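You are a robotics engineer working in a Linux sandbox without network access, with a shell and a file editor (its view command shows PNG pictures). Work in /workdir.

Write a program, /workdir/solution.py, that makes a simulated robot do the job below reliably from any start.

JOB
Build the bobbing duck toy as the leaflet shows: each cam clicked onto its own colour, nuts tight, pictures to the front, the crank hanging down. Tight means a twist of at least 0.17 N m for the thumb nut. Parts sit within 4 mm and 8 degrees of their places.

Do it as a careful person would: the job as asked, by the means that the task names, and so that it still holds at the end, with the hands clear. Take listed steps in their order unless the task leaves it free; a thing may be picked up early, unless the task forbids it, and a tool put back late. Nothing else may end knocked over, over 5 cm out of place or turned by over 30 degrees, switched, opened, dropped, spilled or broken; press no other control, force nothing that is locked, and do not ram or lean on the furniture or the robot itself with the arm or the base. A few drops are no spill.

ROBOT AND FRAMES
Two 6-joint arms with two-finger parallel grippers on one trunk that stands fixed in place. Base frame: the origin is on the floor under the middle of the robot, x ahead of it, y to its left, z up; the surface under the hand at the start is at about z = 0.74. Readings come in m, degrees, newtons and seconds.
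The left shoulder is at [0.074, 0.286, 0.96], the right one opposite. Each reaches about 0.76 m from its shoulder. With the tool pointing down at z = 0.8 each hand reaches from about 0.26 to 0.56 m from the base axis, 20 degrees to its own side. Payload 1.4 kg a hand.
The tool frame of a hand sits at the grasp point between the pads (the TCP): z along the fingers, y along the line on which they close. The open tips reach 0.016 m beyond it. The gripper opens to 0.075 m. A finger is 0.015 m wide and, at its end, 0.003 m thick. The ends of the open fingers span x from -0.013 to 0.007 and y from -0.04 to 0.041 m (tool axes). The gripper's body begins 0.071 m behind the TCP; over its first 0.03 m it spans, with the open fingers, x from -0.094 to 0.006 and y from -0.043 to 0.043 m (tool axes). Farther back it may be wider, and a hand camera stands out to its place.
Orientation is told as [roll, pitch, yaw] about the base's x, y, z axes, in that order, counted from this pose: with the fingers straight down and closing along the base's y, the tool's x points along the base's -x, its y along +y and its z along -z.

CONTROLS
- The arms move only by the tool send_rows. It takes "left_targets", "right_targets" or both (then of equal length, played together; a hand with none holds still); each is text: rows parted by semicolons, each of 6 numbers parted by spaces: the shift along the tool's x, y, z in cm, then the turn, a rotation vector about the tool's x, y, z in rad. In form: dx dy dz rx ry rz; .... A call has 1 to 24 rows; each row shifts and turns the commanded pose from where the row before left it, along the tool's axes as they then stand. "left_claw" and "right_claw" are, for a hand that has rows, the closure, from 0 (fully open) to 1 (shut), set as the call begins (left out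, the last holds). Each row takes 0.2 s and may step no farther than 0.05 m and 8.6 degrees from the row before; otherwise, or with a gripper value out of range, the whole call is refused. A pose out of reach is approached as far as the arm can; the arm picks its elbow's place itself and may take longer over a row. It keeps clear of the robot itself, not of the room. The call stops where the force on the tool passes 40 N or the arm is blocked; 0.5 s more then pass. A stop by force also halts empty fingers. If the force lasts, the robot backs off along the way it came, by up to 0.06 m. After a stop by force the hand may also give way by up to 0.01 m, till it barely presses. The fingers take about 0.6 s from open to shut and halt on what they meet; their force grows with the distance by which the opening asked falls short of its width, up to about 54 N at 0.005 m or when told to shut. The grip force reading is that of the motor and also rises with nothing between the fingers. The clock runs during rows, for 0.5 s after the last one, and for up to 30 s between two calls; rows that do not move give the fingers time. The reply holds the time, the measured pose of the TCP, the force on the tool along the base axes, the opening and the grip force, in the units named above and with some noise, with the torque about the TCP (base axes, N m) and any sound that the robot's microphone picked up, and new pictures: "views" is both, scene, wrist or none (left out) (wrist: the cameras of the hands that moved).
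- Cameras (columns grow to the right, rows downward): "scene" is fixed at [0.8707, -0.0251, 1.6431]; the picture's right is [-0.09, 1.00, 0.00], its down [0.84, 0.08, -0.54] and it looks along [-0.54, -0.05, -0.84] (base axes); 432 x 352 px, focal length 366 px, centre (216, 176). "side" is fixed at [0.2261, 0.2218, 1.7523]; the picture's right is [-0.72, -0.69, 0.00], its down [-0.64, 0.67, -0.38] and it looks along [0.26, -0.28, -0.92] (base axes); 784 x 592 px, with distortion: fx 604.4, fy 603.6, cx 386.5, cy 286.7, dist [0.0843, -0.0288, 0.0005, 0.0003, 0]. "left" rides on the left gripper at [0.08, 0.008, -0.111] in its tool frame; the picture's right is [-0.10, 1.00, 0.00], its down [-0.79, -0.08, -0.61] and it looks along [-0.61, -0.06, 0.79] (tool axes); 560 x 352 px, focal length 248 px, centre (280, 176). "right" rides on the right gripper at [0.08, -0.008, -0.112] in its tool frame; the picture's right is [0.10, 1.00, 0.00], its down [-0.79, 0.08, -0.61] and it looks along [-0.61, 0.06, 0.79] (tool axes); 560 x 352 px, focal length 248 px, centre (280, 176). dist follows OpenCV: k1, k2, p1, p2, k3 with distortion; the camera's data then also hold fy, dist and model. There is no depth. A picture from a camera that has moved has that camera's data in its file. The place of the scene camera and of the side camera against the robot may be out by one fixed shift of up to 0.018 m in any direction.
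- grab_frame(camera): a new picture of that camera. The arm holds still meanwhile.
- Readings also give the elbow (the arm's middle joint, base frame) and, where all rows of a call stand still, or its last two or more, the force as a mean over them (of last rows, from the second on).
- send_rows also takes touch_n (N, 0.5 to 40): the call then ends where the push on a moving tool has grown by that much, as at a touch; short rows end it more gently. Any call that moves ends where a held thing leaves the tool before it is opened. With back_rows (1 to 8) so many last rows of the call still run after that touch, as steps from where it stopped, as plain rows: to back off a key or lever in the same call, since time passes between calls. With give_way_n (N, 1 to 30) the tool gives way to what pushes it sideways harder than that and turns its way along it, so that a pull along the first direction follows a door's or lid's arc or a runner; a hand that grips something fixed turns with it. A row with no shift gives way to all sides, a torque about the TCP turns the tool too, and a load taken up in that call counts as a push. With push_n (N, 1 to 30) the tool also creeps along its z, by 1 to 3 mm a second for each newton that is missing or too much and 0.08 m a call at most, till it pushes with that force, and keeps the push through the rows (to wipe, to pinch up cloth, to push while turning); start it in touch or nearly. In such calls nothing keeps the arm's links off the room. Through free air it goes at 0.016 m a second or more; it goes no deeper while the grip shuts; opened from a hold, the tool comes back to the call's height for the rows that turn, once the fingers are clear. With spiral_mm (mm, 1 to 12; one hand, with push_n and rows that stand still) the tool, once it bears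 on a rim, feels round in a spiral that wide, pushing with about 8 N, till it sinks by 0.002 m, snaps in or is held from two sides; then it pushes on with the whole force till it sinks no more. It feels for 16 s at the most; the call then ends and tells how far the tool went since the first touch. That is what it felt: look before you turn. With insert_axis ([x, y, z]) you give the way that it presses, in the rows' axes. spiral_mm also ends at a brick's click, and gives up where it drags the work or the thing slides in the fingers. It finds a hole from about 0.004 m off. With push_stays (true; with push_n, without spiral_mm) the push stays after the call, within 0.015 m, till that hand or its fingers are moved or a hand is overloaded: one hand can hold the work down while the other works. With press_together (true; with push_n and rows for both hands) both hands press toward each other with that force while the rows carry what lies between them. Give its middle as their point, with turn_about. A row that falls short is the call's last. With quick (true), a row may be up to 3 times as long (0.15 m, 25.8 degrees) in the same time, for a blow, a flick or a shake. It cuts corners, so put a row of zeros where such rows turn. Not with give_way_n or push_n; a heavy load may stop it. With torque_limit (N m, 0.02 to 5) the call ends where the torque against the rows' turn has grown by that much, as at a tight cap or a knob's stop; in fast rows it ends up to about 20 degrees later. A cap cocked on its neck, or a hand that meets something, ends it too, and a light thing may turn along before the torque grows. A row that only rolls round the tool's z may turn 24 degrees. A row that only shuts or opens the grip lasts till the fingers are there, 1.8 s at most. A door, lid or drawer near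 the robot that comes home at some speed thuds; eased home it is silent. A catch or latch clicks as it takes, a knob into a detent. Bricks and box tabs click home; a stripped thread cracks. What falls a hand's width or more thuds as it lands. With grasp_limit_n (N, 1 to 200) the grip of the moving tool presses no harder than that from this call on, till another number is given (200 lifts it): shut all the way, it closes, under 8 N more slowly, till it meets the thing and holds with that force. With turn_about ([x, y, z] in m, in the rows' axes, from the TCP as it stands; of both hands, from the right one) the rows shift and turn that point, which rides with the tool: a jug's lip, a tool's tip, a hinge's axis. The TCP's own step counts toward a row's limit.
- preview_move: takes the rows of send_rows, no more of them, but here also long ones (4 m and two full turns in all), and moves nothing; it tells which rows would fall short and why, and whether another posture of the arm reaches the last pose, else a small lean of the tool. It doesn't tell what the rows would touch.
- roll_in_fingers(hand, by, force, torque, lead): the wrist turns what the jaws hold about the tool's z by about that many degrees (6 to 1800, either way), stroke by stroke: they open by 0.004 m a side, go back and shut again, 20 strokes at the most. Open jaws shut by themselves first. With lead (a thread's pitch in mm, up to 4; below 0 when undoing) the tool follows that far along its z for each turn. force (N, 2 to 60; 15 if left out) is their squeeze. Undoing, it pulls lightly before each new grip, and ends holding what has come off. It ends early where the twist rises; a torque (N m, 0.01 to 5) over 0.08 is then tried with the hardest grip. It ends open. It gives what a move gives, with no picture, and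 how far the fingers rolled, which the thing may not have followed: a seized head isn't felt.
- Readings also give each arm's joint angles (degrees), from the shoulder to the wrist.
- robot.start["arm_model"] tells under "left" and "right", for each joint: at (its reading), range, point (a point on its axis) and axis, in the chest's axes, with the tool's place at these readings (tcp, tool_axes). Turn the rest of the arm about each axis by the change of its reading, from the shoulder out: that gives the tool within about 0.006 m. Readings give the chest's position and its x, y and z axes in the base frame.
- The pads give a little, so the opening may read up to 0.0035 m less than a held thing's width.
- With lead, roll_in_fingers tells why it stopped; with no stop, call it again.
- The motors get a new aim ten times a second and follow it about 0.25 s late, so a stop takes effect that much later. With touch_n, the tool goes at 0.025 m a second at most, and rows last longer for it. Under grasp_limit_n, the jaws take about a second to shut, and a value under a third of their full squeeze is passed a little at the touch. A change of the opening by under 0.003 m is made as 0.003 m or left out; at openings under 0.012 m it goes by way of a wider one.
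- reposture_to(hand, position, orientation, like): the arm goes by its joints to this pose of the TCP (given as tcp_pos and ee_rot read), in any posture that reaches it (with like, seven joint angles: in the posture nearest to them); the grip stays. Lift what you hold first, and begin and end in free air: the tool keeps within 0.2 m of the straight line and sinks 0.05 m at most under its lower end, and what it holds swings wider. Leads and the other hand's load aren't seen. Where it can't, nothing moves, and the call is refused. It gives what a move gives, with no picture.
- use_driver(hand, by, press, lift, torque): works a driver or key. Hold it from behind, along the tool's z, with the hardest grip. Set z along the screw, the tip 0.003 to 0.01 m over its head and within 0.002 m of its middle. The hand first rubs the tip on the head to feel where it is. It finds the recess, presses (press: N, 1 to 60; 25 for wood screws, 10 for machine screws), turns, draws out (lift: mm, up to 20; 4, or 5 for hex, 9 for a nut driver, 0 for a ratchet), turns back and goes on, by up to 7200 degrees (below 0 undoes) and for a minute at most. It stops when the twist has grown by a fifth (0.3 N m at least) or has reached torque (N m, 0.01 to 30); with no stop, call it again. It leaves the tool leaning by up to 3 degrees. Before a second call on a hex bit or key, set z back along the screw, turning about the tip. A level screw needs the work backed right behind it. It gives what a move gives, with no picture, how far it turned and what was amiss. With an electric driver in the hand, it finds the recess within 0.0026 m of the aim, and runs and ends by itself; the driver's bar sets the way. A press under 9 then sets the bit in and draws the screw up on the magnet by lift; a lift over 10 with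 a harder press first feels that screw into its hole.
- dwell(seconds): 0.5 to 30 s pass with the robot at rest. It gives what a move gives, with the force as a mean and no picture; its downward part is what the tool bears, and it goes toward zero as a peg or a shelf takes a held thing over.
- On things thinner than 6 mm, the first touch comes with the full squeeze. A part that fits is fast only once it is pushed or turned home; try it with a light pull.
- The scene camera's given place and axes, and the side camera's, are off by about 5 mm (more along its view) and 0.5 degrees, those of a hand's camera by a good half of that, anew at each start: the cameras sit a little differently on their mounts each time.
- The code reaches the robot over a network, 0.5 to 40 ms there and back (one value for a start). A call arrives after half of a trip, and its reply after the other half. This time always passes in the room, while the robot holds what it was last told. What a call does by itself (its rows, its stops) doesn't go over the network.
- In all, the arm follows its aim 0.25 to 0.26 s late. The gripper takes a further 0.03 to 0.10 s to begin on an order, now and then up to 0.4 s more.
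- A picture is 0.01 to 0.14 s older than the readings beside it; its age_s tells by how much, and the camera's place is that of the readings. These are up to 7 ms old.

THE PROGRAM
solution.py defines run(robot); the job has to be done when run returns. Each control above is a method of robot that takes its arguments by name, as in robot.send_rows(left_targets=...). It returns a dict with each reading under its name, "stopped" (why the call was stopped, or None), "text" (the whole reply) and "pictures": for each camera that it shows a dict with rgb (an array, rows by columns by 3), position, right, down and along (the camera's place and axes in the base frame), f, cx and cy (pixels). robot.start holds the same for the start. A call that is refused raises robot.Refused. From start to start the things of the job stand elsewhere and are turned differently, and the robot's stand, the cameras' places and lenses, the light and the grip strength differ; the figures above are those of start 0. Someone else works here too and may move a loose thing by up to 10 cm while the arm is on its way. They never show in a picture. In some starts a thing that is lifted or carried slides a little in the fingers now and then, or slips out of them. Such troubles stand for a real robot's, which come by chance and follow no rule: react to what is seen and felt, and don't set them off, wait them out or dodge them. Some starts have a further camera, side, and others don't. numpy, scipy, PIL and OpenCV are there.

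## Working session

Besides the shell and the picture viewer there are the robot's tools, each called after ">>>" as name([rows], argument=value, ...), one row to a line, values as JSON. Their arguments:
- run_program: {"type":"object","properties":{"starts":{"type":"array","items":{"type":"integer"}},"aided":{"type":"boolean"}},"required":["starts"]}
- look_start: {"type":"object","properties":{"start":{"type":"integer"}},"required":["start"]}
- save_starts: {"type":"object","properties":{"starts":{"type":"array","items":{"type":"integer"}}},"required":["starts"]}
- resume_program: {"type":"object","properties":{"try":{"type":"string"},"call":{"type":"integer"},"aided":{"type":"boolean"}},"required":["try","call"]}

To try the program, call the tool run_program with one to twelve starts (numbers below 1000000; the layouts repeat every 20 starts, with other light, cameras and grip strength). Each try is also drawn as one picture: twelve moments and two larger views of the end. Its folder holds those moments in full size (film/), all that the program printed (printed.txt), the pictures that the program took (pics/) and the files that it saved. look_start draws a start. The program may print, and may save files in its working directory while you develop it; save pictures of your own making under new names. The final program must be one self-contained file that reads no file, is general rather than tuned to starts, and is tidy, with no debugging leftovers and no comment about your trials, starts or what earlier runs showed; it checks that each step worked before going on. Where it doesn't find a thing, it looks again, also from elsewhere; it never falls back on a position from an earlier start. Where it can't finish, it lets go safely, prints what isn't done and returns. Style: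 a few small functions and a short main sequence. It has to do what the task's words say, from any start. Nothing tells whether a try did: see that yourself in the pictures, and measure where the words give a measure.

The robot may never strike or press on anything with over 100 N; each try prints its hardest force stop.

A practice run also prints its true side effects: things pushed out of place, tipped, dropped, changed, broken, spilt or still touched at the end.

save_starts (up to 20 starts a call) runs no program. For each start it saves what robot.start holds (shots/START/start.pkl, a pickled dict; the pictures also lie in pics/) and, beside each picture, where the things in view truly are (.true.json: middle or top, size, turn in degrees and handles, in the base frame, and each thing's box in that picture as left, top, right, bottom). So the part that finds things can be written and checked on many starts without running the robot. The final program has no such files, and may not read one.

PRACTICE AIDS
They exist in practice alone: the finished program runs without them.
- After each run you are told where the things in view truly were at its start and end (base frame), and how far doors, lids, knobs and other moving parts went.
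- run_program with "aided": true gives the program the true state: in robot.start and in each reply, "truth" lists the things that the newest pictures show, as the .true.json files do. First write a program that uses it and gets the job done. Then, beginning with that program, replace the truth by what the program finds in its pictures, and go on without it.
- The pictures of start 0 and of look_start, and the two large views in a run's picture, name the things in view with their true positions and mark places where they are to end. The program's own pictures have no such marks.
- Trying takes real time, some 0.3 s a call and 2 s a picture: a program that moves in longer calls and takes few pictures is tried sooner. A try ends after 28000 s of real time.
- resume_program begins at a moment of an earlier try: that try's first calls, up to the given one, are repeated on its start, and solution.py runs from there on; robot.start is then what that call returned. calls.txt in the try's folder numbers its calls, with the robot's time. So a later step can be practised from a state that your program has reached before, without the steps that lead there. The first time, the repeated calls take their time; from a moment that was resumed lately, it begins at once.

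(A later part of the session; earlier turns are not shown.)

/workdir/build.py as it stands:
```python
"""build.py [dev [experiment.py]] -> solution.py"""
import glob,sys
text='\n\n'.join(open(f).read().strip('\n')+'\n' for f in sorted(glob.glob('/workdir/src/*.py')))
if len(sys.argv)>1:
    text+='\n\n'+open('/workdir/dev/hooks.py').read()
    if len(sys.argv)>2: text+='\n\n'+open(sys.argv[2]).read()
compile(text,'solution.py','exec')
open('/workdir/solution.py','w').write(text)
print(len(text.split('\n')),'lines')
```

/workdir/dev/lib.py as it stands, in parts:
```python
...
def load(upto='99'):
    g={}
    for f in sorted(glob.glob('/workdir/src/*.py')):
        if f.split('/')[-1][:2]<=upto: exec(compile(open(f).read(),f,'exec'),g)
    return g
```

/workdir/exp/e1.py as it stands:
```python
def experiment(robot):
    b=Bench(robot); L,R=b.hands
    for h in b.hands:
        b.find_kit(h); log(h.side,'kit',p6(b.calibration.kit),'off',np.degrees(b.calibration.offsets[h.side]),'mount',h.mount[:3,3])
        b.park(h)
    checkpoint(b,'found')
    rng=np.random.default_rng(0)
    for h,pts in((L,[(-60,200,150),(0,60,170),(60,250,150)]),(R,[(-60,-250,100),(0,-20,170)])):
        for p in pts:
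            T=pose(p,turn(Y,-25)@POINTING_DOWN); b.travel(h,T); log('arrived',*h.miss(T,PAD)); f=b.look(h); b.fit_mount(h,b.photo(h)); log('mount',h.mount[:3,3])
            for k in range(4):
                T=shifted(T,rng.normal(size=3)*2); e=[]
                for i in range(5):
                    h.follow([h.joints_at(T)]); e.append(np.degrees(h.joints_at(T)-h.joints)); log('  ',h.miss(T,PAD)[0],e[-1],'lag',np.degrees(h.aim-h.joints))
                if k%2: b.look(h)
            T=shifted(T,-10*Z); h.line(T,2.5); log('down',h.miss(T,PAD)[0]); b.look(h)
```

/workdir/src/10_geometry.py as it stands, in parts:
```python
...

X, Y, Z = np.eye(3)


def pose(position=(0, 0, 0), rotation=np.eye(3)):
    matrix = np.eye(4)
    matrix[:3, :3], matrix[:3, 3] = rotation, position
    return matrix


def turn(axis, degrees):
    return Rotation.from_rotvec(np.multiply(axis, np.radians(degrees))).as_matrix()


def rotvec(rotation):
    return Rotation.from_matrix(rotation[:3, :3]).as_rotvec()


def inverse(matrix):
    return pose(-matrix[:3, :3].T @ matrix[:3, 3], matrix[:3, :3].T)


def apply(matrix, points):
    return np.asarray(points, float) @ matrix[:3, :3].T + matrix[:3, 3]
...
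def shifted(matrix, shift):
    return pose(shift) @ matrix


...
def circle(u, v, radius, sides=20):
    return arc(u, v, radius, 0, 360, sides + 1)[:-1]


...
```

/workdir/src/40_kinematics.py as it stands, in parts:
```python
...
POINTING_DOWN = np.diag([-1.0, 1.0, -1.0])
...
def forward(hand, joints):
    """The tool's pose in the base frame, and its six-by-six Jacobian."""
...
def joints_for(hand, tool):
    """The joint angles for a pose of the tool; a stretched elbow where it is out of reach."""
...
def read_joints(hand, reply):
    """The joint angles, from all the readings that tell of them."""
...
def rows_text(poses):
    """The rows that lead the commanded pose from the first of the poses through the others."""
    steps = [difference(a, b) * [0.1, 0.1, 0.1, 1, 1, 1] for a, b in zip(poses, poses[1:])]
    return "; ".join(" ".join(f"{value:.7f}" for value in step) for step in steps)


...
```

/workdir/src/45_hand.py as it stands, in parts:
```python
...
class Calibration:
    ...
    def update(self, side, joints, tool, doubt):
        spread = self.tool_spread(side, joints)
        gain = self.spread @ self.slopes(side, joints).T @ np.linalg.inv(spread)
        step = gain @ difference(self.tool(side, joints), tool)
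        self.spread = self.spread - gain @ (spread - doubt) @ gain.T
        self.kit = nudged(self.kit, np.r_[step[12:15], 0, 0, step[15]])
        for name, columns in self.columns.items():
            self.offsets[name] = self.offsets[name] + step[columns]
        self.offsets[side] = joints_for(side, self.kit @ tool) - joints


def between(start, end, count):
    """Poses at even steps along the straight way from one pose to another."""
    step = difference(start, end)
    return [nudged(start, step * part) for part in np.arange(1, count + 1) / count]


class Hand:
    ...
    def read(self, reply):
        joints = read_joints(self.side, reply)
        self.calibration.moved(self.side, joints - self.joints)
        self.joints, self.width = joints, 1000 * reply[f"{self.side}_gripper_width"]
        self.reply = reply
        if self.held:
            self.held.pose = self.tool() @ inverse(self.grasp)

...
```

>>> run_program(starts=[0])

```text
start 0: the program ran to its end; ended at 91 s after 89 calls; force stops 0; side effects: none; picture: runs/009_start0/film.png
truly, at the start (base frame, m): side cheek middle [0.534, 0.26, 0.792], turned -90.0 degrees; side cheek middle [0.534, 0.16, 0.792], turned -90.0 degrees; crankshaft middle [0.529, -0.061, 0.778], turned -90.0 degrees; pond deck middle [0.274, -0.06, 0.757], turned -90.0 degrees; push rod middle [0.534, -0.27, 0.789], turned -90.0 degrees; rod duck middle [0.374, -0.259, 0.765], turned -90.0 degrees; push rod middle [0.534, -0.33, 0.789], turned -90.0 degrees; rod duck middle [0.368, -0.314, 0.765], turned 160.0 degrees; push rod middle [0.534, -0.39, 0.789], turned -90.0 degrees; rod duck middle [0.374, -0.403, 0.765], turned -90.0 degrees; teal wave crest middle [0.399, 0.23, 0.767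], turned -90.0 degrees; blue wave crest middle [0.464, 0.23, 0.772], turned -90.0 degrees; bulrush middle [0.329, 0.275, 0.793], turned -90.0 degrees; bulrush middle [0.329, 0.145, 0.793], turned -90.0 degrees; card frog middle [0.329, 0.21, 0.774], turned -90.0 degrees; red cam middle [0.459, -0.395, 0.765], turned -90.0 degrees
truly, at the end (base frame, m): side cheek middle [0.534, 0.26, 0.792], turned -90.0 degrees; side cheek middle [0.534, 0.16, 0.792], turned -90.0 degrees; crankshaft middle [0.529, -0.061, 0.778], turned -90.0 degrees; pond deck middle [0.274, -0.06, 0.757], turned -90.0 degrees; push rod middle [0.534, -0.27, 0.789], turned -90.0 degrees; rod duck middle [0.374, -0.259, 0.765], turned -90.0 degrees; push rod middle [0.534, -0.33, 0.789], turned -90.0 degrees; rod duck middle [0.368, -0.314, 0.765], turned 160.0 degrees; push rod middle [0.534, -0.39, 0.789], turned -90.0 degrees; rod duck middle [0.374, -0.403, 0.765], turned -90.0 degrees; teal wave crest middle [0.399, 0.23, 0.767], turned -90.0 degrees; blue wave crest middle [0.464, 0.23, 0.772], turned -90.0 degrees; bulrush middle [0.329, 0.275, 0.793], turned -90.0 degrees; bulrush middle [0.329, 0.145, 0.793], turned -90.0 degrees; card frog middle [0.329, 0.21, 0.774], turned -90.0 degrees; red cam middle [0.459, -0.395, 0.765], turned -90.0 degrees
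solution.py:395: RuntimeWarning: invalid value encountered in cast
  cv2.fillPoly(inside, [np.round((loop - (left, top)) * 16).astype(np.int32) for loop in loops], 1, shift=4)
solution.py:331: RuntimeWarning: divide by zero encountered in divide
  return local[..., :2] / local[..., 2:] * self.focal + self.centre
solution.py:374: RuntimeWarning: overflow encountered in multiply
  offsets = (normals * corners[[loops[0][0] for loops in shape.loops]]).sum(1)
solution.py:359: RuntimeWarning: overflow encountered in multiply
  kept.append(a + (b - a) * (NEAR - a[2]) / (b[2] - a[2]))
solution.py:331: RuntimeWarning: invalid value encountered in divide
  return local[..., :2] / local[..., 2:] * self.focal + self.centre
solution.py:390: RuntimeWarning: invalid value encountered in cast
  left, top = np.maximum(np.floor(loops[0].min(0)), 0).astype(int)
solution.py:391: RuntimeWarning: invalid value encountered in cast
  right, bottom = np.minimum(np.ceil(loops[0].max(0)) + 1, (WIDTH, HEIGHT)).astype(int)
solution.py:492: RuntimeWarning: overflow encountered in multiply
  front, back = (sight * normals[one]).sum(1) < 0, (sight * normals[other]).sum(1) < 0
solution.py:493: RuntimeWarning: overflow encountered in multiply
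  crease = (normals[one] * normals[other]).sum(1) < 0.8
  r = _umath_linalg.det(a, signature=signature)
, *np.degrees(rotvec(r)))
                                                                                      ~~~~~~^^^
  File "solution.py", line 32, in rotvec
    return Rotation.from_matrix(rotation[:3, :3]).as_rotvec()
           ~~~~~~~~~~~~~~~~~~~~^^^^^^^^^^^^^^^^^^
  File "scipy/spatial/transform/_rotation.pyx", line 1143, in scipy.spatial.transform._rotation.Rotation.from_matrix
ValueError: Non-positive determinant (left-handed or null coordinate frame) in rotation matrix 0: [[ 1.75e+284 -7.78e+286  3.76e+283]
 [-7.78e+286  3.45e+289 -1.67e+286]
 [ 3.76e+283 -1.67e+286  8.08e+282]].
```

```bash
cd /workdir; python3 - <<'E'
s=open('/workdir/src/10_geometry.py').read()
s=s.replace('''def inverse(matrix):
    return pose(-matrix[:3, :3].T @ matrix[:3, 3], matrix[:3, :3].T)


''','').replace("X, Y, Z = np.eye(3)\n","X, Y, Z = np.eye(3)\ninverse = np.linalg.inv\n")
open('/workdir/src/10_geometry.py','w').write(s)
E
sed -i 's/np.linalg.inv(/inverse(/g' src/32_fit.py src/45_hand.py; head -50 runs/009_start0/log.txt | cut -c1-220; python3 build.py dev exp/e1.py
```

```text
[4 5] LOOK 1 l ok tool (-2.1 -2.3 1.1 | -0.5 -1.1 1.6) mat 0.95/437  ; racks 0.98/411  ; base 0.98/373 (-0.2 0.1 0.0 | -0.0 -0.0 -0.0) 0.4s
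[4 5] left kit (416.9 -54.0 749.4 | 0.0 0.0 0.9) off [ 0.44 -0.8   0.55 -0.96  0.09  0.07] mount [  82.77    8.68 -109.68]
[7 12] LOOK 2 r ok tool (14.0 -19.4 0.9 | 2.0 0.7 2.3) mat 0.87/873  ; racks 0.96/309  ; base 0.98/343 (-0.1 -0.1 0.0 | 0.0 -0.0 0.0) 0.3s
[7 12] right kit (411.0 -56.9 749.4 | 0.0 0.0 -0.0) off [-0.71 -0.02 -0.1  -0.16  2.13 -0.18] mount [  81.23   -6.88 -110.16]
[8 17] CHECKPOINT found call 8
[9 20] arrived [-0.3   1.04 -1.9 ] [0.08 0.04 0.11]
[10 21] LOOK 3 l ok tool (-0.5 1.0 0.4 | 0.0 0.0 0.0) mat 0.96/310  ; racks 0.98/343  ; base 0.98/413 (0.1 0.1 0.0 | 0.0 -0.0 -0.0) 0.3s
[11 22] mount [  82.58    8.83 -109.81]
[12 23]    [ 0.74  0.64 -0.86] [ 0.1   0.2  -0.02 -0.13  0.06 -0.24] lag [ 0.08  0.52 -0.04 -0.29  0.43  0.02]
[13 24]    [ 0.47 -0.04  0.61] [ 0.03 -0.12  0.04 -0.13 -0.02 -0.14] lag [ 0.19  0.32  0.02 -0.36  0.38 -0.34]
[14 25]    [0.68 0.38 0.03] [ 0.02  0.02  0.   -0.09  0.21  0.12] lag [ 0.01 -0.78  0.45 -0.4   0.27 -0.16]
[15 25]    [-0.82  0.5  -0.34] [ 0.16 -0.01  0.03  0.16 -0.38 -0.3 ] lag [ 0.15 -0.22  0.01 -0.2   0.01 -0.12]
[16 26]    [ 0.95 -0.18  0.06] [ 0.05  0.03 -0.01 -0.22 -0.   -0.1 ] lag [ 0.22 -0.17 -0.02  0.17 -0.28 -0.31]
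[17 27]    [1.01 0.33 0.54] [ 0.23  0.02 -0.14 -0.01 -0.24 -0.26] lag [ 0.03  0.39 -0.62  0.    0.07 -0.15]
[18 28]    [-0.91  0.37 -0.93] [ 0.08  0.02  0.14  0.01 -0.25 -0.24] lag [ 0.28 -0.18 -0.43  0.02 -0.53 -0.51]
[19 28]    [ 1.68 -0.03  1.42] [ 0.12  0.05 -0.35  0.11  0.05 -0.02] lag [ 0.37 -0.15  0.09  0.13 -0.32 -0.36]
[20 29]    [ 0.17 -1.97  1.16] [-0.28 -0.01 -0.23  0.08  0.04  0.18] lag [ 0.04  0.38 -0.71  0.4   0.27  0.01]
[21 30]    [-0.25  0.44 -1.2 ] [ 0.16 -0.    0.28 -0.29 -0.27 -0.16] lag [ 0.02 -0.21 -0.34  0.08 -0.02 -0.13]
[22 31] LOOK 4 l ok tool (0.3 0.8 -0.0 | 0.1 -0.1 0.2) mat 0.97/300  ; racks 0.98/344  ; base 0.98/399 (-0.0 -0.0 0.0 | -0.0 -0.0 -0.0) 0.2s
[23 32]    [-0.99  1.59 -0.8 ] [ 0.21  0.08 -0.01  0.38 -0.11  0.08] lag [ 0.46  0.46  0.29  0.09 -0.44 -0.28]
[24 32]    [-0.09  0.48  0.76] [-0.08 -0.03 -0.16  0.3   0.28  0.08] lag [ 0.24  0.4  -0.25  0.59 -0.12  0.03]
[25 33]    [-0.37  0.14 -2.07] [-0.15  0.26  0.17 -0.2   0.3   0.14] lag [-0.23 -0.52 -0.3   0.16  0.47  0.13]
[26 34]    [-0.62  1.22 -0.37] [ 0.04  0.16 -0.18  0.47  0.2   0.16] lag [-0.1   0.57  0.11  0.26  0.45  0.23]
[27 35]    [ 0.11 -1.55  2.43] [-0.18 -0.36 -0.1   0.04 -0.09 -0.07] lag [ 0.09  0.14 -0.47  0.33  0.25  0.08]
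[28 36]    [0.15 0.19 1.53] [ 0.09 -0.38  0.12 -0.08 -0.14 -0.18] lag [-0.03 -1.01  0.3   0.24  0.15 -0.07]
[29 36]    [-0.23 -0.22 -0.51] [-0.05  0.14 -0.06  0.07  0.01  0.03] lag [ 0.15 -0.68  0.2  -0.08 -0.31 -0.28]
[30 37]    [-0.26  0.29 -0.5 ] [ 0.03  0.1  -0.03  0.08 -0.06 -0.15] lag [-0.03  0.42 -0.46  0.35 -0.11 -0.28]
[31 38]    [ 0.56 -0.86  0.51] [-0.17 -0.02 -0.04 -0.14  0.21  0.15] lag [ 0.01  0.36 -0.15  0.18 -0.11 -0.14]
[32 39]    [-0.96  0.52 -0.34] [-0.06 -0.01  0.05  0.19  0.08 -0.14] lag [-0.11 -0.19 -0.4   0.08  0.28 -0.11]
[33 39] LOOK 5 l ok tool (-0.2 -0.3 -0.2 | 0.0 0.0 -0.1) mat 0.95/304  ; racks 0.98/346  ; base 0.98/415 (0.0 0.0 0.0 | -0.0 -0.0 -0.0) 0.2s
[34 41] down [ 0.2   0.27 -1.18]
[35 42] LOOK 6 l ok tool (0.1 -0.4 0.3 | -0.0 -0.1 -0.1) mat 0.95/299  ; racks 0.97/351  ; base 0.98/405 (-0.0 0.0 0.0 | -0.0 -0.0 0.0) 0.2s
[36 45] arrived [-0.29 -0.35 -1.48] [0.19 0.24 0.13]
[37 46] LOOK 7 l ok tool (-1.1 0.6 -4.6 | 0.3 0.1 0.1) mat 0.91/438  ; racks 0.97/316  ; base 0.93/243 (0.1 -0.1 0.0 | 0.0 0.0 0.0) 0.2s
[38 47] mount [  82.37    9.53 -109.91]
[39 48]    [-0.55  0.25  0.31] [-0.03 -0.3   0.43 -0.25  0.04  0.17] lag [-0.11 -1.03  0.7  -0.01  0.05  0.12]
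[40 48]    [-0.37 -0.59 -0.03] [-0.1  -0.05  0.1  -0.13  0.01 -0.08] lag [-0.09 -0.96  0.53 -0.24  0.26 -0.05]
[41 49]    [ 1.23 -1.25 -0.42] [-0.01  0.38 -0.49  0.07  0.04  0.13] lag [-0.11 -0.56 -0.   -0.11  0.05 -0.09]
[42 50]    [ 1.07 -1.47  0.3 ] [-0.05  0.27 -0.47  0.07  0.03  0.13] lag [-0.04  0.74 -0.89  0.24  0.29  0.11]
[43 50]    [ 1.16 -1.09  0.42] [-0.01  0.23 -0.43  0.07  0.04  0.11] lag [-0.11  0.86 -0.99  0.28  0.31  0.17]
[44 51]    [-0.8  -0.31  0.17] [-0.11 -0.12  0.16 -0.02  0.09  0.29] lag [-0.22  0.65 -0.55  0.04  0.39  0.42]
[45 52]    [ 0.76  0.85 -0.43] [ 0.23  0.    0.08 -0.13 -0.31 -0.36] lag [ 0.06 -0.75  0.42 -0.08  0.04 -0.16]
[46 53]    [ 0.63 -0.37  1.37] [ 0.02 -0.08 -0.15 -0.01 -0.03 -0.24] lag [ 0.13 -0.11  0.24 -0.15 -0.26 -0.38]
[47 54]    [ 0.1   2.4  -2.17] [ 0.19  0.03  0.39 -0.1   0.07 -0.05] lag [ 0.2  -0.72 -0.22 -0.04 -0.17 -0.27]
[48 54]    [-0.28  0.05  1.76] [ 0.01 -0.13 -0.2   0.32 -0.06  0.08] lag [ 0.13  0.56  0.1   0.17  0.21 -0.16]
[49 55] LOOK 8 l ok tool (-0.7 -1.0 0.3 | -0.1 -0.1 0.0) mat 0.92/446  ; racks 0.96/324  ; base 0.90/254 (-0.0 0.2 0.0 | -0.0 -0.0 -0.0) 0.2s
[50 56]    [0.92 0.58 0.6 ] [ 0.16 -0.12  0.08 -0.15 -0.09 -0.12] lag [ 0.29 -0.85  0.26  0.1  -0.3  -0.32]
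[51 57]    [0.83 0.27 0.29] [ 0.13  0.08 -0.19  0.07 -0.1  -0.13] lag [ 0.31 -0.73  0.04 -0.   -0.36 -0.4 ]
[52 58]    [ 0.02 -1.61  0.42] [-0.18  0.03 -0.1  -0.14  0.09 -0.01] lag [ 0.07  0.65 -0.57  0.04 -0.24 -0.35]
[53 58]    [-0.72  0.49  0.05] [ 0.04  0.01 -0.08  0.28 -0.17 -0.1 ] lag [-0.07  0.65 -0.61  0.25  0.07 -0.22]
1173 lines
```

```bash
cd /workdir; ls runs/006_start0 runs/007_start0; cat runs/007_start0/solution.py; head -c 5000 runs/007_start0/log.txt
```

```text
runs/006_start0:
calls.txt
film
film.png
pics
printed.txt
solution.py

runs/007_start0:
calls.txt
film
film.png
pics
printed.txt
rec.pkl
solution.py
import sys
sys.path.insert(0,'/workdir/dev')
from lib import *
globals().update(load('40'))
def run(robot):
    h='right'
    q0=joints_for(h,pose((410,-120,930),turn(Y,-15)@POINTING_DOWN))
    T=forward(h,q0)[0]
    r=robot.reposture_to(hand=h,position=list(T[:3,3]/1000),orientation=[0,-15,0])
    cmd=[T]; log={}
    def send(qs,tag,**kw):
        Ts=[forward(h,q)[0] for q in qs]
        r=robot.send_rows(right_targets=rows_text(cmd+Ts),**kw); cmd[0]=Ts[-1]
        log.setdefault(tag,[]).append(np.r_[np.degrees(qs[-1]-q0),np.degrees(read_joints(h,r)-q0),r['right_ft_force'],r['right_wrist_torque'],r['time']])
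        pickle.dump(log,open('rec.pkl','wb'))
    st=np.array([.05,.1,.1,.05,.05,.05])
    for k in list(range(0,22))+list(range(22,-22,-1))+list(range(-22,1)):
        send([q0+np.radians(st*k)],'ramp')
    for k in range(6): send([q0]*10,'still')
    rng=np.random.default_rng(0)
    band=np.array([.3,.8,-.8,.35,.3,.35])
    for name,amps in (('a',np.linspace(2,0.5,12)),('b',np.linspace(3,0.5,20)),('c',np.repeat(np.linspace(1.8,0.7,10),2)),('d',np.linspace(4,1,22))):
        for k in range(10):
            q=q0+np.radians(rng.normal(size=6)*0.7)
            sg=(-1.)**np.arange(len(amps)) if name!='c' else np.repeat((-1.)**np.arange(10),2)
            send([q]+[q+np.radians(band*a*s) for a,s in zip(amps,sg)]+[q],name)
    for size in (0.5,1,2,4):
        for k in range(8):
            q=q0+np.radians(band*size*(-1)**k)
            qa=q0-np.radians(band*size*(-1)**k)
            send([qa+(q-qa)*f for f in (.25,.5,.75,1)],('step',size))head: cannot open 'runs/007_start0/log.txt' for reading: No such file or directory
```

```bash
cd /workdir; cat > tmp/a.py <<'E'
import pickle,numpy as np,cv2
np.set_printoptions(precision=2,suppress=True,linewidth=200)
log=pickle.load(open('runs/007_start0/rec.pkl','rb'))
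r=np.array(log['ramp']); ims=[]
for j in range(6):
    im=np.full((260,520,3),255,'u1'); s=120/(abs(r[:,j]).max()+.4)
    for k,col in((j,(200,0,0)),(6+j,(0,0,220))):
        pts=np.c_[np.arange(len(r))*5.8,130-r[:,k]*s].astype(int); cv2.polylines(im,[pts],False,col,1,cv2.LINE_AA)
        if k>5:
            for p in pts: cv2.circle(im,tuple(map(int,p)),2,col,-1)
    cv2.putText(im,f'j{j} max {abs(r[:,j]).max():.1f}',(5,15),0,.5,(0,0,0)); ims.append(im)
cv2.imwrite('tmp/m.png',np.vstack([np.hstack(ims[:3]),np.hstack(ims[3:])]))
for k in log:
    if k not in('ramp',):
        a=np.array(log[k]); e=a[:,6:12]-a[:,:6]
        if isinstance(k,tuple): print(k,e[0::2].mean(0),e[1::2].mean(0),np.r_[e[0::2]-e[0::2].mean(0),e[1::2]-e[1::2].mean(0)].std(0)*1.15)
        else: print(k,e.mean(0),e.std(0))
E
python3 tmp/a.py
```

```text
still [-0.37 -0.46 -0.06 -0.07  0.   -0.03] [0.   0.01 0.02 0.01 0.01 0.02]
a [-0.03  0.14  0.16 -0.12  0.08 -0.  ] [0.08 0.1  0.16 0.09 0.09 0.06]
b [ 0.06  0.2   0.   -0.05  0.01 -0.13] [0.09 0.15 0.18 0.11 0.05 0.12]
c [-0.02  0.24  0.12 -0.13  0.05 -0.16] [0.06 0.12 0.13 0.18 0.11 0.1 ]
d [ 0.06  0.24  0.15 -0.11  0.05 -0.11] [0.05 0.16 0.21 0.19 0.06 0.09]
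('step', 0.5) [-0.1  -0.32  0.35 -0.37 -0.24 -0.22] [ 0.04  0.44 -0.24 -0.16  0.04  0.02] [0.09 0.02 0.24 0.09 0.09 0.1 ]
('step', 1) [-0.14 -0.54  0.67 -0.37 -0.12 -0.36] [ 0.17  0.83 -0.32 -0.08  0.37  0.15] [0.04 0.07 0.05 0.03 0.13 0.08]
('step', 2) [-0.24 -0.38  0.47 -0.42 -0.17 -0.31] [ 0.29  0.92 -0.46  0.01  0.38  0.33] [0.07 0.16 0.23 0.16 0.13 0.13]
('step', 4) [-0.19 -0.29  0.46 -0.51 -0.26 -0.42] [ 0.14  1.   -0.57  0.07  0.55  0.38] [0.08 0.11 0.16 0.16 0.13 0.18]
```

View /workdir/tmp/m.png

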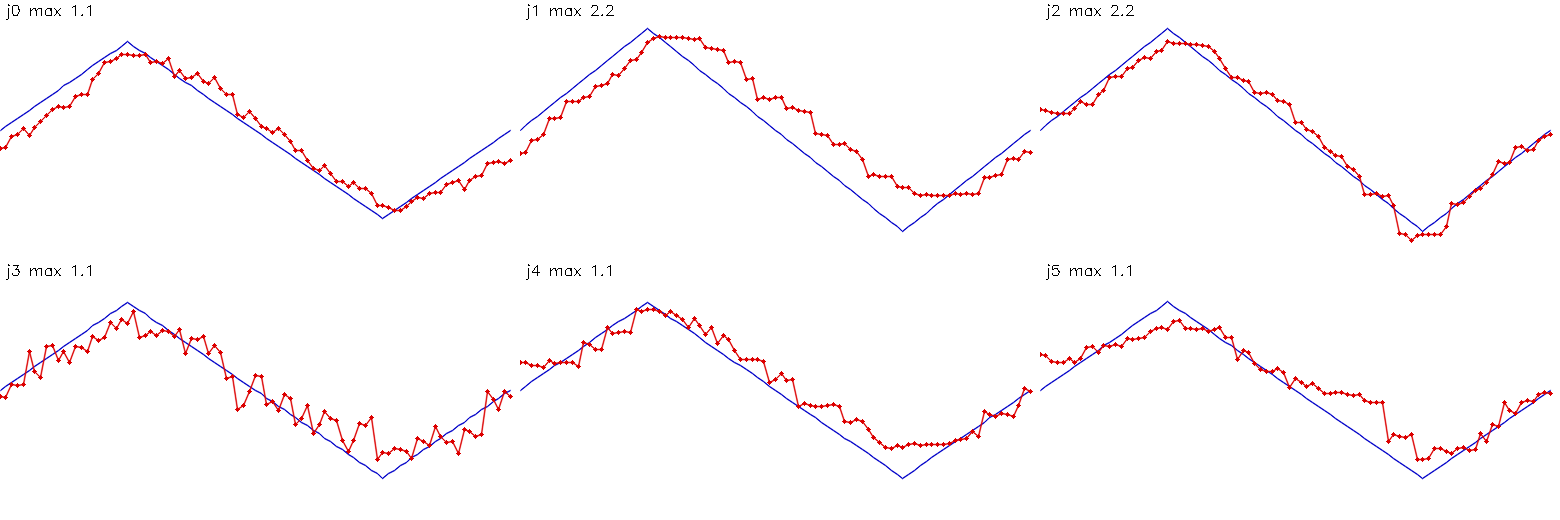

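```bash
cd /workdir; cat > exp/e2.py <<'E'
def experiment(robot):
    h='right'; q0=joints_for(h,pose((410,-150,960),turn(Y,-15)@POINTING_DOWN)); T=forward(h,q0)[0]
    r=robot.reposture_to(hand=h,position=list(T[:3,3]/1000),orientation=[0,-15,0])
    cmd=[T]; D={}
    def send(Ts,tag,**kw):
        r=robot.send_rows(right_targets=rows_text(cmd+Ts),**kw); cmd[0]=Ts[-1]
        q=read_joints(h,r); P=forward(h,q)[0]
        D.setdefault(tag,[]).append(np.r_[P[:3,3]-Ts[-1][:3,3],np.degrees(rotvec(P[:3,:3]@Ts[-1][:3,:3].T)),np.degrees(q-joints_for(h,Ts[-1])),r['right_ft_force'],r['right_wrist_torque'],r['time']])
        pickle.dump(D,open('rec.pkl','wb')); return r
    for size in (0.001,0.05,0.5):
        for k in range(16):
            send([shifted(T,(0,0,size*(-1)**k))],('tiny',size))
            if size==0.05: send([cmd[0]]*6,('after',size))
    for name,n,kw,tail in (('down1',1,{},0),('down8',8,{},0),('down8still',8,{},3),('touch2',2,dict(touch_n=20),0),('down20',20,{},0)):
        for k in range(10):
            send([shifted(T,(0,0,12))],'up'); send(between(cmd[0],T,n)+[T]*tail,name,**kw)
    for k in range(6):
        r=robot.reposture_to(hand=h,position=list(shifted(T,(0,0,20))[:3,3]/1000),orientation=[0,-15,0])
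        r=robot.reposture_to(hand=h,position=list(T[:3,3]/1000),orientation=[0,-15,0]); cmd[0]=T
        q=read_joints(h,r); P=forward(h,q)[0]
        D.setdefault('rep',[]).append(np.r_[P[:3,3]-T[:3,3],np.degrees(rotvec(P[:3,:3]@T[:3,:3].T)),np.degrees(q-q0),r['right_ft_force'],r['right_wrist_torque'],r['time']])
    for k in range(6):
        robot.reposture_to(hand=h,position=list(shifted(T,(0,0,10))[:3,3]/1000),orientation=[0,-15,0]); cmd[0]=shifted(T,(0,0,10))
        send([T],'pre')
        r=send([T]*2,'push',push_n=3,insert_axis=list(T[:3,:3].T@-Z))
        if k==0: log(r['text'])
E
python3 build.py dev exp/e2.py
```

```text
1183 lines
```

>>> run_program(starts=[0])

```text
start 0: the program ran to its end; ended at 240 s after 195 calls; force stops 0; side effects: none; picture: runs/010_start0/film.png
truly, at the start (base frame, m): side cheek middle [0.534, 0.26, 0.792], turned -90.0 degrees; side cheek middle [0.534, 0.16, 0.792], turned -90.0 degrees; crankshaft middle [0.529, -0.061, 0.778], turned -90.0 degrees; pond deck middle [0.274, -0.06, 0.757], turned -90.0 degrees; push rod middle [0.534, -0.27, 0.789], turned -90.0 degrees; rod duck middle [0.374, -0.259, 0.765], turned -90.0 degrees; push rod middle [0.534, -0.33, 0.789], turned -90.0 degrees; rod duck middle [0.368, -0.314, 0.765], turned 160.0 degrees; push rod middle [0.534, -0.39, 0.789], turned -90.0 degrees; rod duck middle [0.374, -0.403, 0.765], turned -90.0 degrees; teal wave crest middle [0.399, 0.23, 0.767], turned -90.0 degrees; blue wave crest middle [0.464, 0.23, 0.772], turned -90.0 degrees; bulrush middle [0.329, 0.275, 0.793], turned -90.0 degrees; bulrush middle [0.329, 0.145, 0.793], turned -90.0 degrees; card frog middle [0.329, 0.21, 0.774], turned -90.0 degrees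; red cam middle [0.459, -0.395, 0.765], turned -90.0 degrees
truly, at the end (base frame, m): side cheek middle [0.534, 0.26, 0.792], turned -90.0 degrees; side cheek middle [0.534, 0.16, 0.792], turned -90.0 degrees; crankshaft middle [0.529, -0.061, 0.778], turned -90.0 degrees; pond deck middle [0.274, -0.06, 0.757], turned -90.0 degrees; push rod middle [0.534, -0.27, 0.789], turned -90.0 degrees; rod duck middle [0.374, -0.259, 0.765], turned -90.0 degrees; push rod middle [0.534, -0.33, 0.789], turned -90.0 degrees; rod duck middle [0.368, -0.314, 0.765], turned 160.0 degrees; push rod middle [0.534, -0.39, 0.789], turned -90.0 degrees; rod duck middle [0.374, -0.403, 0.765], turned -90.0 degrees; teal wave crest middle [0.399, 0.23, 0.767], turned -90.0 degrees; blue wave crest middle [0.464, 0.23, 0.772], turned -90.0 degrees; bulrush middle [0.329, 0.275, 0.793], turned -90.0 degrees; bulrush middle [0.329, 0.145, 0.793], turned -90.0 degrees; card frog middle [0.329, 0.21, 0.774], turned -90.0 degrees; red cam middle [0.459, -0.395, 0.765], turned -90.0 degrees
```

```bash
cd /workdir; cat runs/010_start0/log.txt | cut -c1-400; cat > tmp/a.py <<'E'
import pickle,numpy as np
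np.set_printoptions(precision=2,suppress=True,linewidth=220)
D=pickle.load(open('runs/010_start0/rec.pkl','rb'))
for k,v in D.items():
    a=np.array(v); print(k,'mean',a[:,:3].mean(0),a[:,6:12].mean(0),'sd pos',a[:,:3].std(0),'rot',a[:,3:6].std(0),'j',a[:,6:12].std(0),'F',a[:,12:15].mean(0).round(1),a[:,12:15].std(0).round(1),'dt',np.diff(a[:,-1]).mean().round(1))
print(np.array(D['push'])[:,:6]-np.array(D['pre'])[:,:6])
E
python3 tmp/a.py
```

```text
[180 227] time: 227.4
left_tcp_pos: [0.2702, 0.0428, 0.9704]
left_ee_rot: [0.1, -0.5, -0.1]
left_ft_force: [0.1, -0.1, -0.7]
left_mean force: [0.25, -0.06, -0.06]
left_wrist_torque: [-0.02, -0.01, 0.0]
left_gripper_width: 0.0751
left_finger_force: 0.0
left_joint angles: [45.5, 19.6, 0.0, 83.6, 76.5, 90.4, 45.4]
left_elbow: [0.1361, 0.2231, 1.2092]
right_tcp_pos: [0.4096, -0.1484, 0.9594]
right_ee_rot: [0.4, -15.4, -0.2]
right_ft_force: [-0.4, -0.5, 1.0]
right_mean force: [1.29, 0.92, 1.2]
right_wrist_torque: [-0.04, 0.04, -0.01]
right_gripper_width: 0.0751
right_finger_force: 0.1
right_joint angles: [23.4, 19.6, 0.0, 85.5, 60.6, 95.8, 22.8]
right_elbow: [0.159, -0.257, 1.2091]
right joints allow a turn about the tool's z of: [90.0, -150.0]
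chest position: [-0.0001, 0.0001, 0.9601]
chest axes: [[1.0, 0.0, 0.0], [0.0, 1.0, 0.0], [0.0, 0.0, 1.0]]
[195 240] END real 106 cpu 1
('tiny', 0.001) mean [-2.48  0.93  0.61] [ 0.14 -0.48  0.52 -0.06  0.25 -0.3 ] sd pos [0.12 0.11 0.01] rot [0.   0.01 0.01] j [0.02 0.01 0.02 0.01 0.   0.01] F [-1.8 -0.2 -0.4] [0.5 0.5 0.6] dt 0.8
('tiny', 0.05) mean [-1.86  0.77  0.87] [ 0.08 -0.43  0.39 -0.04  0.24 -0.27] sd pos [0.19 0.05 0.18] rot [0.01 0.03 0.01] j [0.01 0.02 0.05 0.02 0.01 0.01] F [-1.5 -0.1 -0.2] [0.7 0.5 0.3] dt 2.5
('after', 0.05) mean [-1.82  0.77  0.89] [ 0.08 -0.42  0.38 -0.05  0.24 -0.27] sd pos [0.18 0.04 0.16] rot [0.01 0.03 0.  ] j [0.01 0.02 0.05 0.01 0.01 0.01] F [-1.1 -0.1 -0.3] [0.6 0.4 0.4] dt 2.5
('tiny', 0.5) mean [-1.39  0.82  0.88] [ 0.07 -0.36  0.3  -0.06  0.22 -0.29] sd pos [0.13 0.19 0.5 ] rot [0.02 0.02 0.04] j [0.04 0.03 0.11 0.11 0.03 0.02] F [-1.6 -0.8 -0.5] [1.1 0.6 0.7] dt 0.8
up mean [-5.03 -0.26 -0.82] [ 0.17 -0.65  1.04  0.09  0.15 -0.25] sd pos [3.06 0.55 2.24] rot [0.14 0.29 0.07] j [0.14 0.43 0.86 0.61 0.03 0.09] F [-1.7 -0.9 -2. ] [1.4 0.8 0.8] dt 3.0
down1 mean [-0.34  1.31  2.31] [ 0.09 -0.37  0.01 -0.04  0.19 -0.28] sd pos [0.93 0.51 1.4 ] rot [0.09 0.2  0.05] j [0.07 0.03 0.32 0.13 0.03 0.03] F [1.7 0.8 1.4] [1.4 0.8 0.8] dt 1.5
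down8 mean [-1.15  0.8   3.48] [ 0.08 -0.34 -0.31  0.5   0.17 -0.21] sd pos [0.58 0.37 0.72] rot [0.05 0.12 0.04] j [0.04 0.02 0.16 0.2  0.02 0.03] F [1.4 0.6 1.1] [0.9 0.5 0.5] dt 2.9
down8still mean [-3.    0.45  5.23] [ 0.15 -0.47 -0.56  1.18  0.16 -0.22] sd pos [0.8  0.22 1.02] rot [0.05 0.12 0.02] j [0.04 0.08 0.18 0.23 0.01 0.03] F [2.1 0.8 1. ] [0.8 0.3 0.3] dt 3.5
touch2 mean [-4.23  0.34  6.42] [ 0.21 -0.68 -0.55  1.44  0.14 -0.25] sd pos [0.26 0.21 0.55] rot [0.03 0.07 0.03] j [0.04 0.05 0.11 0.09 0.01 0.03] F [2.  0.8 1.1] [1.2 0.9 0.6] dt 1.8
down20 mean [-8.93 -0.08  1.79] [ 0.44 -1.47  1.54  0.38  0.1  -0.44] sd pos [2.27 0.2  1.92] rot [0.03 0.06 0.04] j [0.15 0.45 1.02 0.56 0.03 0.13] F [2.8 1.  1. ] [0.7 0.5 0.7] dt 5.3
rep mean [-0.18  1.59  4.01] [ 0.17 -0.55 -0.12  0.03  0.07 -0.3 ] sd pos [0.27 0.39 0.55] rot [0.04 0.09 0.01] j [0.05 0.05 0.08 0.03 0.01 0.04] F [1.1 1.  1.8] [0.7 0.5 0.5] dt 1.6
pre mean [-0.06  1.27  3.7 ] [ 0.12 -0.46 -0.17  0.08  0.06 -0.27] sd pos [0.35 0.26 0.79] rot [0.04 0.08 0.01] j [0.02 0.02 0.18 0.1  0.01 0.01] F [1.  0.8 1.1] [0.4 0.4 0.3] dt 2.5
push mean [-0.54  1.28 -1.12] [ 0.14 -0.46  0.91 -0.91  0.08 -0.28] sd pos [0.35 0.18 0.75] rot [0.04 0.07 0.01] j [0.02 0.02 0.18 0.13 0.02 0.01] F [1.2 0.9 1.3] [0.9 0.7 0.3] dt 2.5
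[[-0.58 -0.1  -4.58 -0.03  0.12  0.  ]
 [-0.48 -0.05 -5.21  0.01  0.09  0.  ]
 [-0.44 -0.11 -4.92 -0.01  0.12 -0.  ]
 [-0.49  0.21 -4.92 -0.01  0.06  0.03]
 [-0.48  0.03 -4.29 -0.03  0.09  0.02]
 [-0.45  0.05 -5.02 -0.04  0.07  0.  ]]
```

```bash
cd /workdir; cat > tmp/a.py <<'E'
import pickle,numpy as np
np.set_printoptions(precision=2,suppress=True,linewidth=220)
D=pickle.load(open('runs/010_start0/rec.pkl','rb'))
print(np.array(D[('tiny',0.5)])[:,:12][:10])
up=np.array(D['up']); i=0
for k in('down1','down8','down8still','touch2','down20'):
    a=np.array(D[k]); print(k); print(np.c_[up[i:i+10,:6],a[:,:6]]); i+=10
E
python3 tmp/a.py
```

```text
[[-1.52  0.71  0.41  0.32 -0.02 -0.14  0.06 -0.39  0.44 -0.17  0.23 -0.26]
 [-1.61  1.07  1.49  0.34 -0.02 -0.11  0.11 -0.39  0.2   0.06  0.24 -0.29]
 [-1.61  1.07  0.49  0.34 -0.02 -0.11  0.11 -0.39  0.43 -0.16  0.24 -0.29]
 [-1.52  0.8   1.5   0.33 -0.03 -0.13  0.07 -0.4   0.21  0.06  0.23 -0.27]
 [-1.52  0.8   0.59  0.33 -0.04 -0.13  0.07 -0.4   0.42 -0.16  0.23 -0.27]
 [-1.43  0.89  1.31  0.33 -0.02 -0.13  0.08 -0.37  0.21  0.04  0.23 -0.27]
 [-1.29  0.57  0.28  0.33  0.   -0.21  0.02 -0.34  0.41 -0.17  0.24 -0.29]
 [-1.31  0.7   1.28  0.32 -0.01 -0.19  0.04 -0.34  0.18  0.06  0.23 -0.3 ]
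 [-1.31  0.7   0.28  0.32 -0.01 -0.19  0.04 -0.34  0.4  -0.17  0.23 -0.3 ]
 [-1.31  0.69  1.28  0.28 -0.03 -0.2   0.06 -0.34  0.18  0.06  0.18 -0.31]]
down1
[[-0.69  1.02 -0.29  0.34 -0.19 -0.13  0.3   1.58  3.92  0.47 -0.48 -0.16]
 [-2.54  0.04 -2.11  0.16  0.22 -0.16  0.8   1.2   3.37  0.52 -0.5  -0.19]
 [-2.38  0.49 -2.43  0.19  0.18 -0.14 -0.19  1.1   3.4   0.37 -0.29 -0.18]
 [-2.18  0.07 -2.34  0.19  0.17 -0.13 -2.    1.    0.21  0.26  0.01 -0.1 ]
 [-3.61  0.31 -4.    0.08  0.39 -0.08 -1.11  0.27  0.65  0.33 -0.04 -0.18]
 [-3.34  0.21 -4.18  0.08  0.38 -0.09 -1.33  1.4   1.18  0.31 -0.16 -0.04]
 [-2.6   0.53 -2.4   0.15  0.21 -0.08 -1.18  1.18  0.6   0.3  -0.09 -0.12]
 [-2.6  -0.51 -4.12  0.1   0.3  -0.16  0.22  1.22  2.7   0.43 -0.39 -0.18]
 [-0.58  0.78 -0.7   0.35 -0.19 -0.1   0.6   2.2   3.79  0.48 -0.52 -0.07]
 [-2.14  0.31 -2.87  0.17  0.16 -0.11  0.5   1.98  3.28  0.48 -0.51 -0.08]]
down8
[[-1.79 -0.2  -2.58  0.17  0.14 -0.15 -0.6   1.2   2.5   0.36 -0.2  -0.12]
 [-1.97  0.3  -1.3   0.18  0.11 -0.11 -0.81  0.6   2.89  0.27 -0.11 -0.11]
 [-2.63  0.08 -2.19  0.1   0.3  -0.07 -0.61  1.37  3.61  0.32 -0.19 -0.12]
 [-1.7   0.68 -1.11  0.2   0.07 -0.04 -0.5   0.62  3.3   0.28 -0.19 -0.11]
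 [-1.77 -0.28 -1.21  0.18  0.11 -0.16 -1.51  0.66  2.59  0.22  0.01 -0.1 ]
 [-2.61  0.09 -1.81  0.1   0.28 -0.07 -1.19  0.2   3.39  0.26 -0.01 -0.13]
 [-2.41 -0.24 -0.73  0.13  0.25 -0.15 -0.97  0.89  4.67  0.3  -0.13 -0.09]
 [-2.62  0.36 -0.83  0.13  0.26 -0.05 -1.31  1.11  4.4   0.26 -0.08 -0.01]
 [-3.58 -0.31 -1.51  0.01  0.49 -0.08 -2.51  0.29  3.12  0.17  0.2  -0.05]
 [-3.78 -0.41 -0.72  0.    0.51 -0.08 -1.51  1.02  4.29  0.25 -0.02 -0.02]]
down8still
[[-4.52 -0.73 -2.72 -0.06  0.65 -0.09 -1.08  0.72  5.1   0.26 -0.09 -0.04]
 [-3.41  0.11  0.59  0.06  0.4  -0.05 -3.21  0.43  3.2   0.09  0.29 -0.02]
 [-3.81  0.01 -1.12  0.    0.48  0.   -2.92  0.68  3.8   0.13  0.21 -0.07]
 [-3.85  0.08  0.57  0.03  0.43  0.01 -2.5   0.42  5.39  0.17  0.16 -0.04]
 [-5.39 -0.5  -1.01 -0.1   0.78 -0.   -2.87  0.46  5.49  0.14  0.21 -0.03]
 [-4.68 -0.01  0.3  -0.01  0.6   0.02 -3.07  0.53  5.    0.11  0.22 -0.02]
 [-5.52 -1.49 -0.79 -0.12  0.8  -0.12 -3.26 -0.1   5.69  0.12  0.22 -0.06]
 [-5.33 -0.7   0.78 -0.08  0.67 -0.01 -2.88  0.6   7.    0.19  0.11 -0.01]
 [-4.6  -0.29  2.29  0.    0.49  0.01 -4.08  0.41  5.71  0.09  0.34 -0.  ]
 [-5.38 -0.23  1.59 -0.06  0.62  0.02 -4.1   0.4   5.92  0.1   0.31 -0.  ]]
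touch2
[[-5.37 -0.77  2.   -0.09  0.64 -0.01 -4.5   0.08  5.51  0.03  0.4   0.03]
 [-6.37 -0.8   1.18 -0.1   0.78  0.01 -4.2  -0.01  6.4   0.09  0.31 -0.03]
 [-5.48 -0.78  1.72 -0.08  0.62 -0.01 -3.81  0.38  6.8   0.13  0.22 -0.06]
 [-5.9  -0.08  2.01 -0.08  0.63  0.05 -4.12  0.61  6.11  0.1   0.24  0.02]
 [-7.02 -0.5   1.07 -0.14  0.78  0.04 -4.01  0.37  6.3   0.13  0.19  0.05]
 [-5.9  -0.39  2.5  -0.02  0.58  0.03 -4.73  0.59  6.5   0.11  0.3   0.03]
 [-5.92 -0.18  2.72 -0.02  0.6  -0.   -4.11  0.07  6.32  0.11  0.23 -0.02]
 [-5.99 -0.29  2.1  -0.02  0.59  0.04 -4.36  0.31  5.72  0.11  0.24  0.  ]
 [-5.41  0.01  2.8   0.02  0.42  0.   -4.04  0.51  7.28  0.13  0.16  0.01]
 [-5.24  0.19  2.79  0.04  0.39  0.01 -4.42  0.51  7.27  0.12  0.19  0.02]]
down20
[[ -6.3   -0.37   2.2   -0.08   0.63   0.04  -5.81  -0.09   5.27   0.02   0.46   0.01]
 [ -6.08  -0.81   1.71  -0.08   0.63   0.    -6.27  -0.19   3.59  -0.     0.53   0.01]
 [ -7.63  -0.89  -0.97  -0.17   0.82   0.03  -7.05  -0.34   3.09   0.03   0.47   0.02]
 [ -9.14  -1.    -1.63  -0.17   0.88   0.07  -7.39  -0.36   3.     0.03   0.41  -0.01]
 [-10.69  -1.49  -3.59  -0.26   1.06   0.02  -8.89   0.01   1.81  -0.03   0.49   0.1 ]
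 [-10.47  -0.83  -2.62  -0.18   0.86   0.07  -8.78   0.21   2.09   0.07   0.31   0.02]
 [-11.15  -0.82  -3.7   -0.18   0.86   0.04 -10.02   0.11   0.07  -0.01   0.46   0.1 ]
 [-10.98  -0.51  -3.79  -0.12   0.73   0.06 -10.19   0.22   0.59   0.06   0.4    0.01]
 [-13.29  -1.02  -5.99  -0.21   1.     0.09 -11.89  -0.2   -0.42   0.     0.49   0.08]
 [-13.27  -1.07  -4.41  -0.14   0.87   0.04 -13.07  -0.19  -1.2    0.     0.53   0.01]]
```

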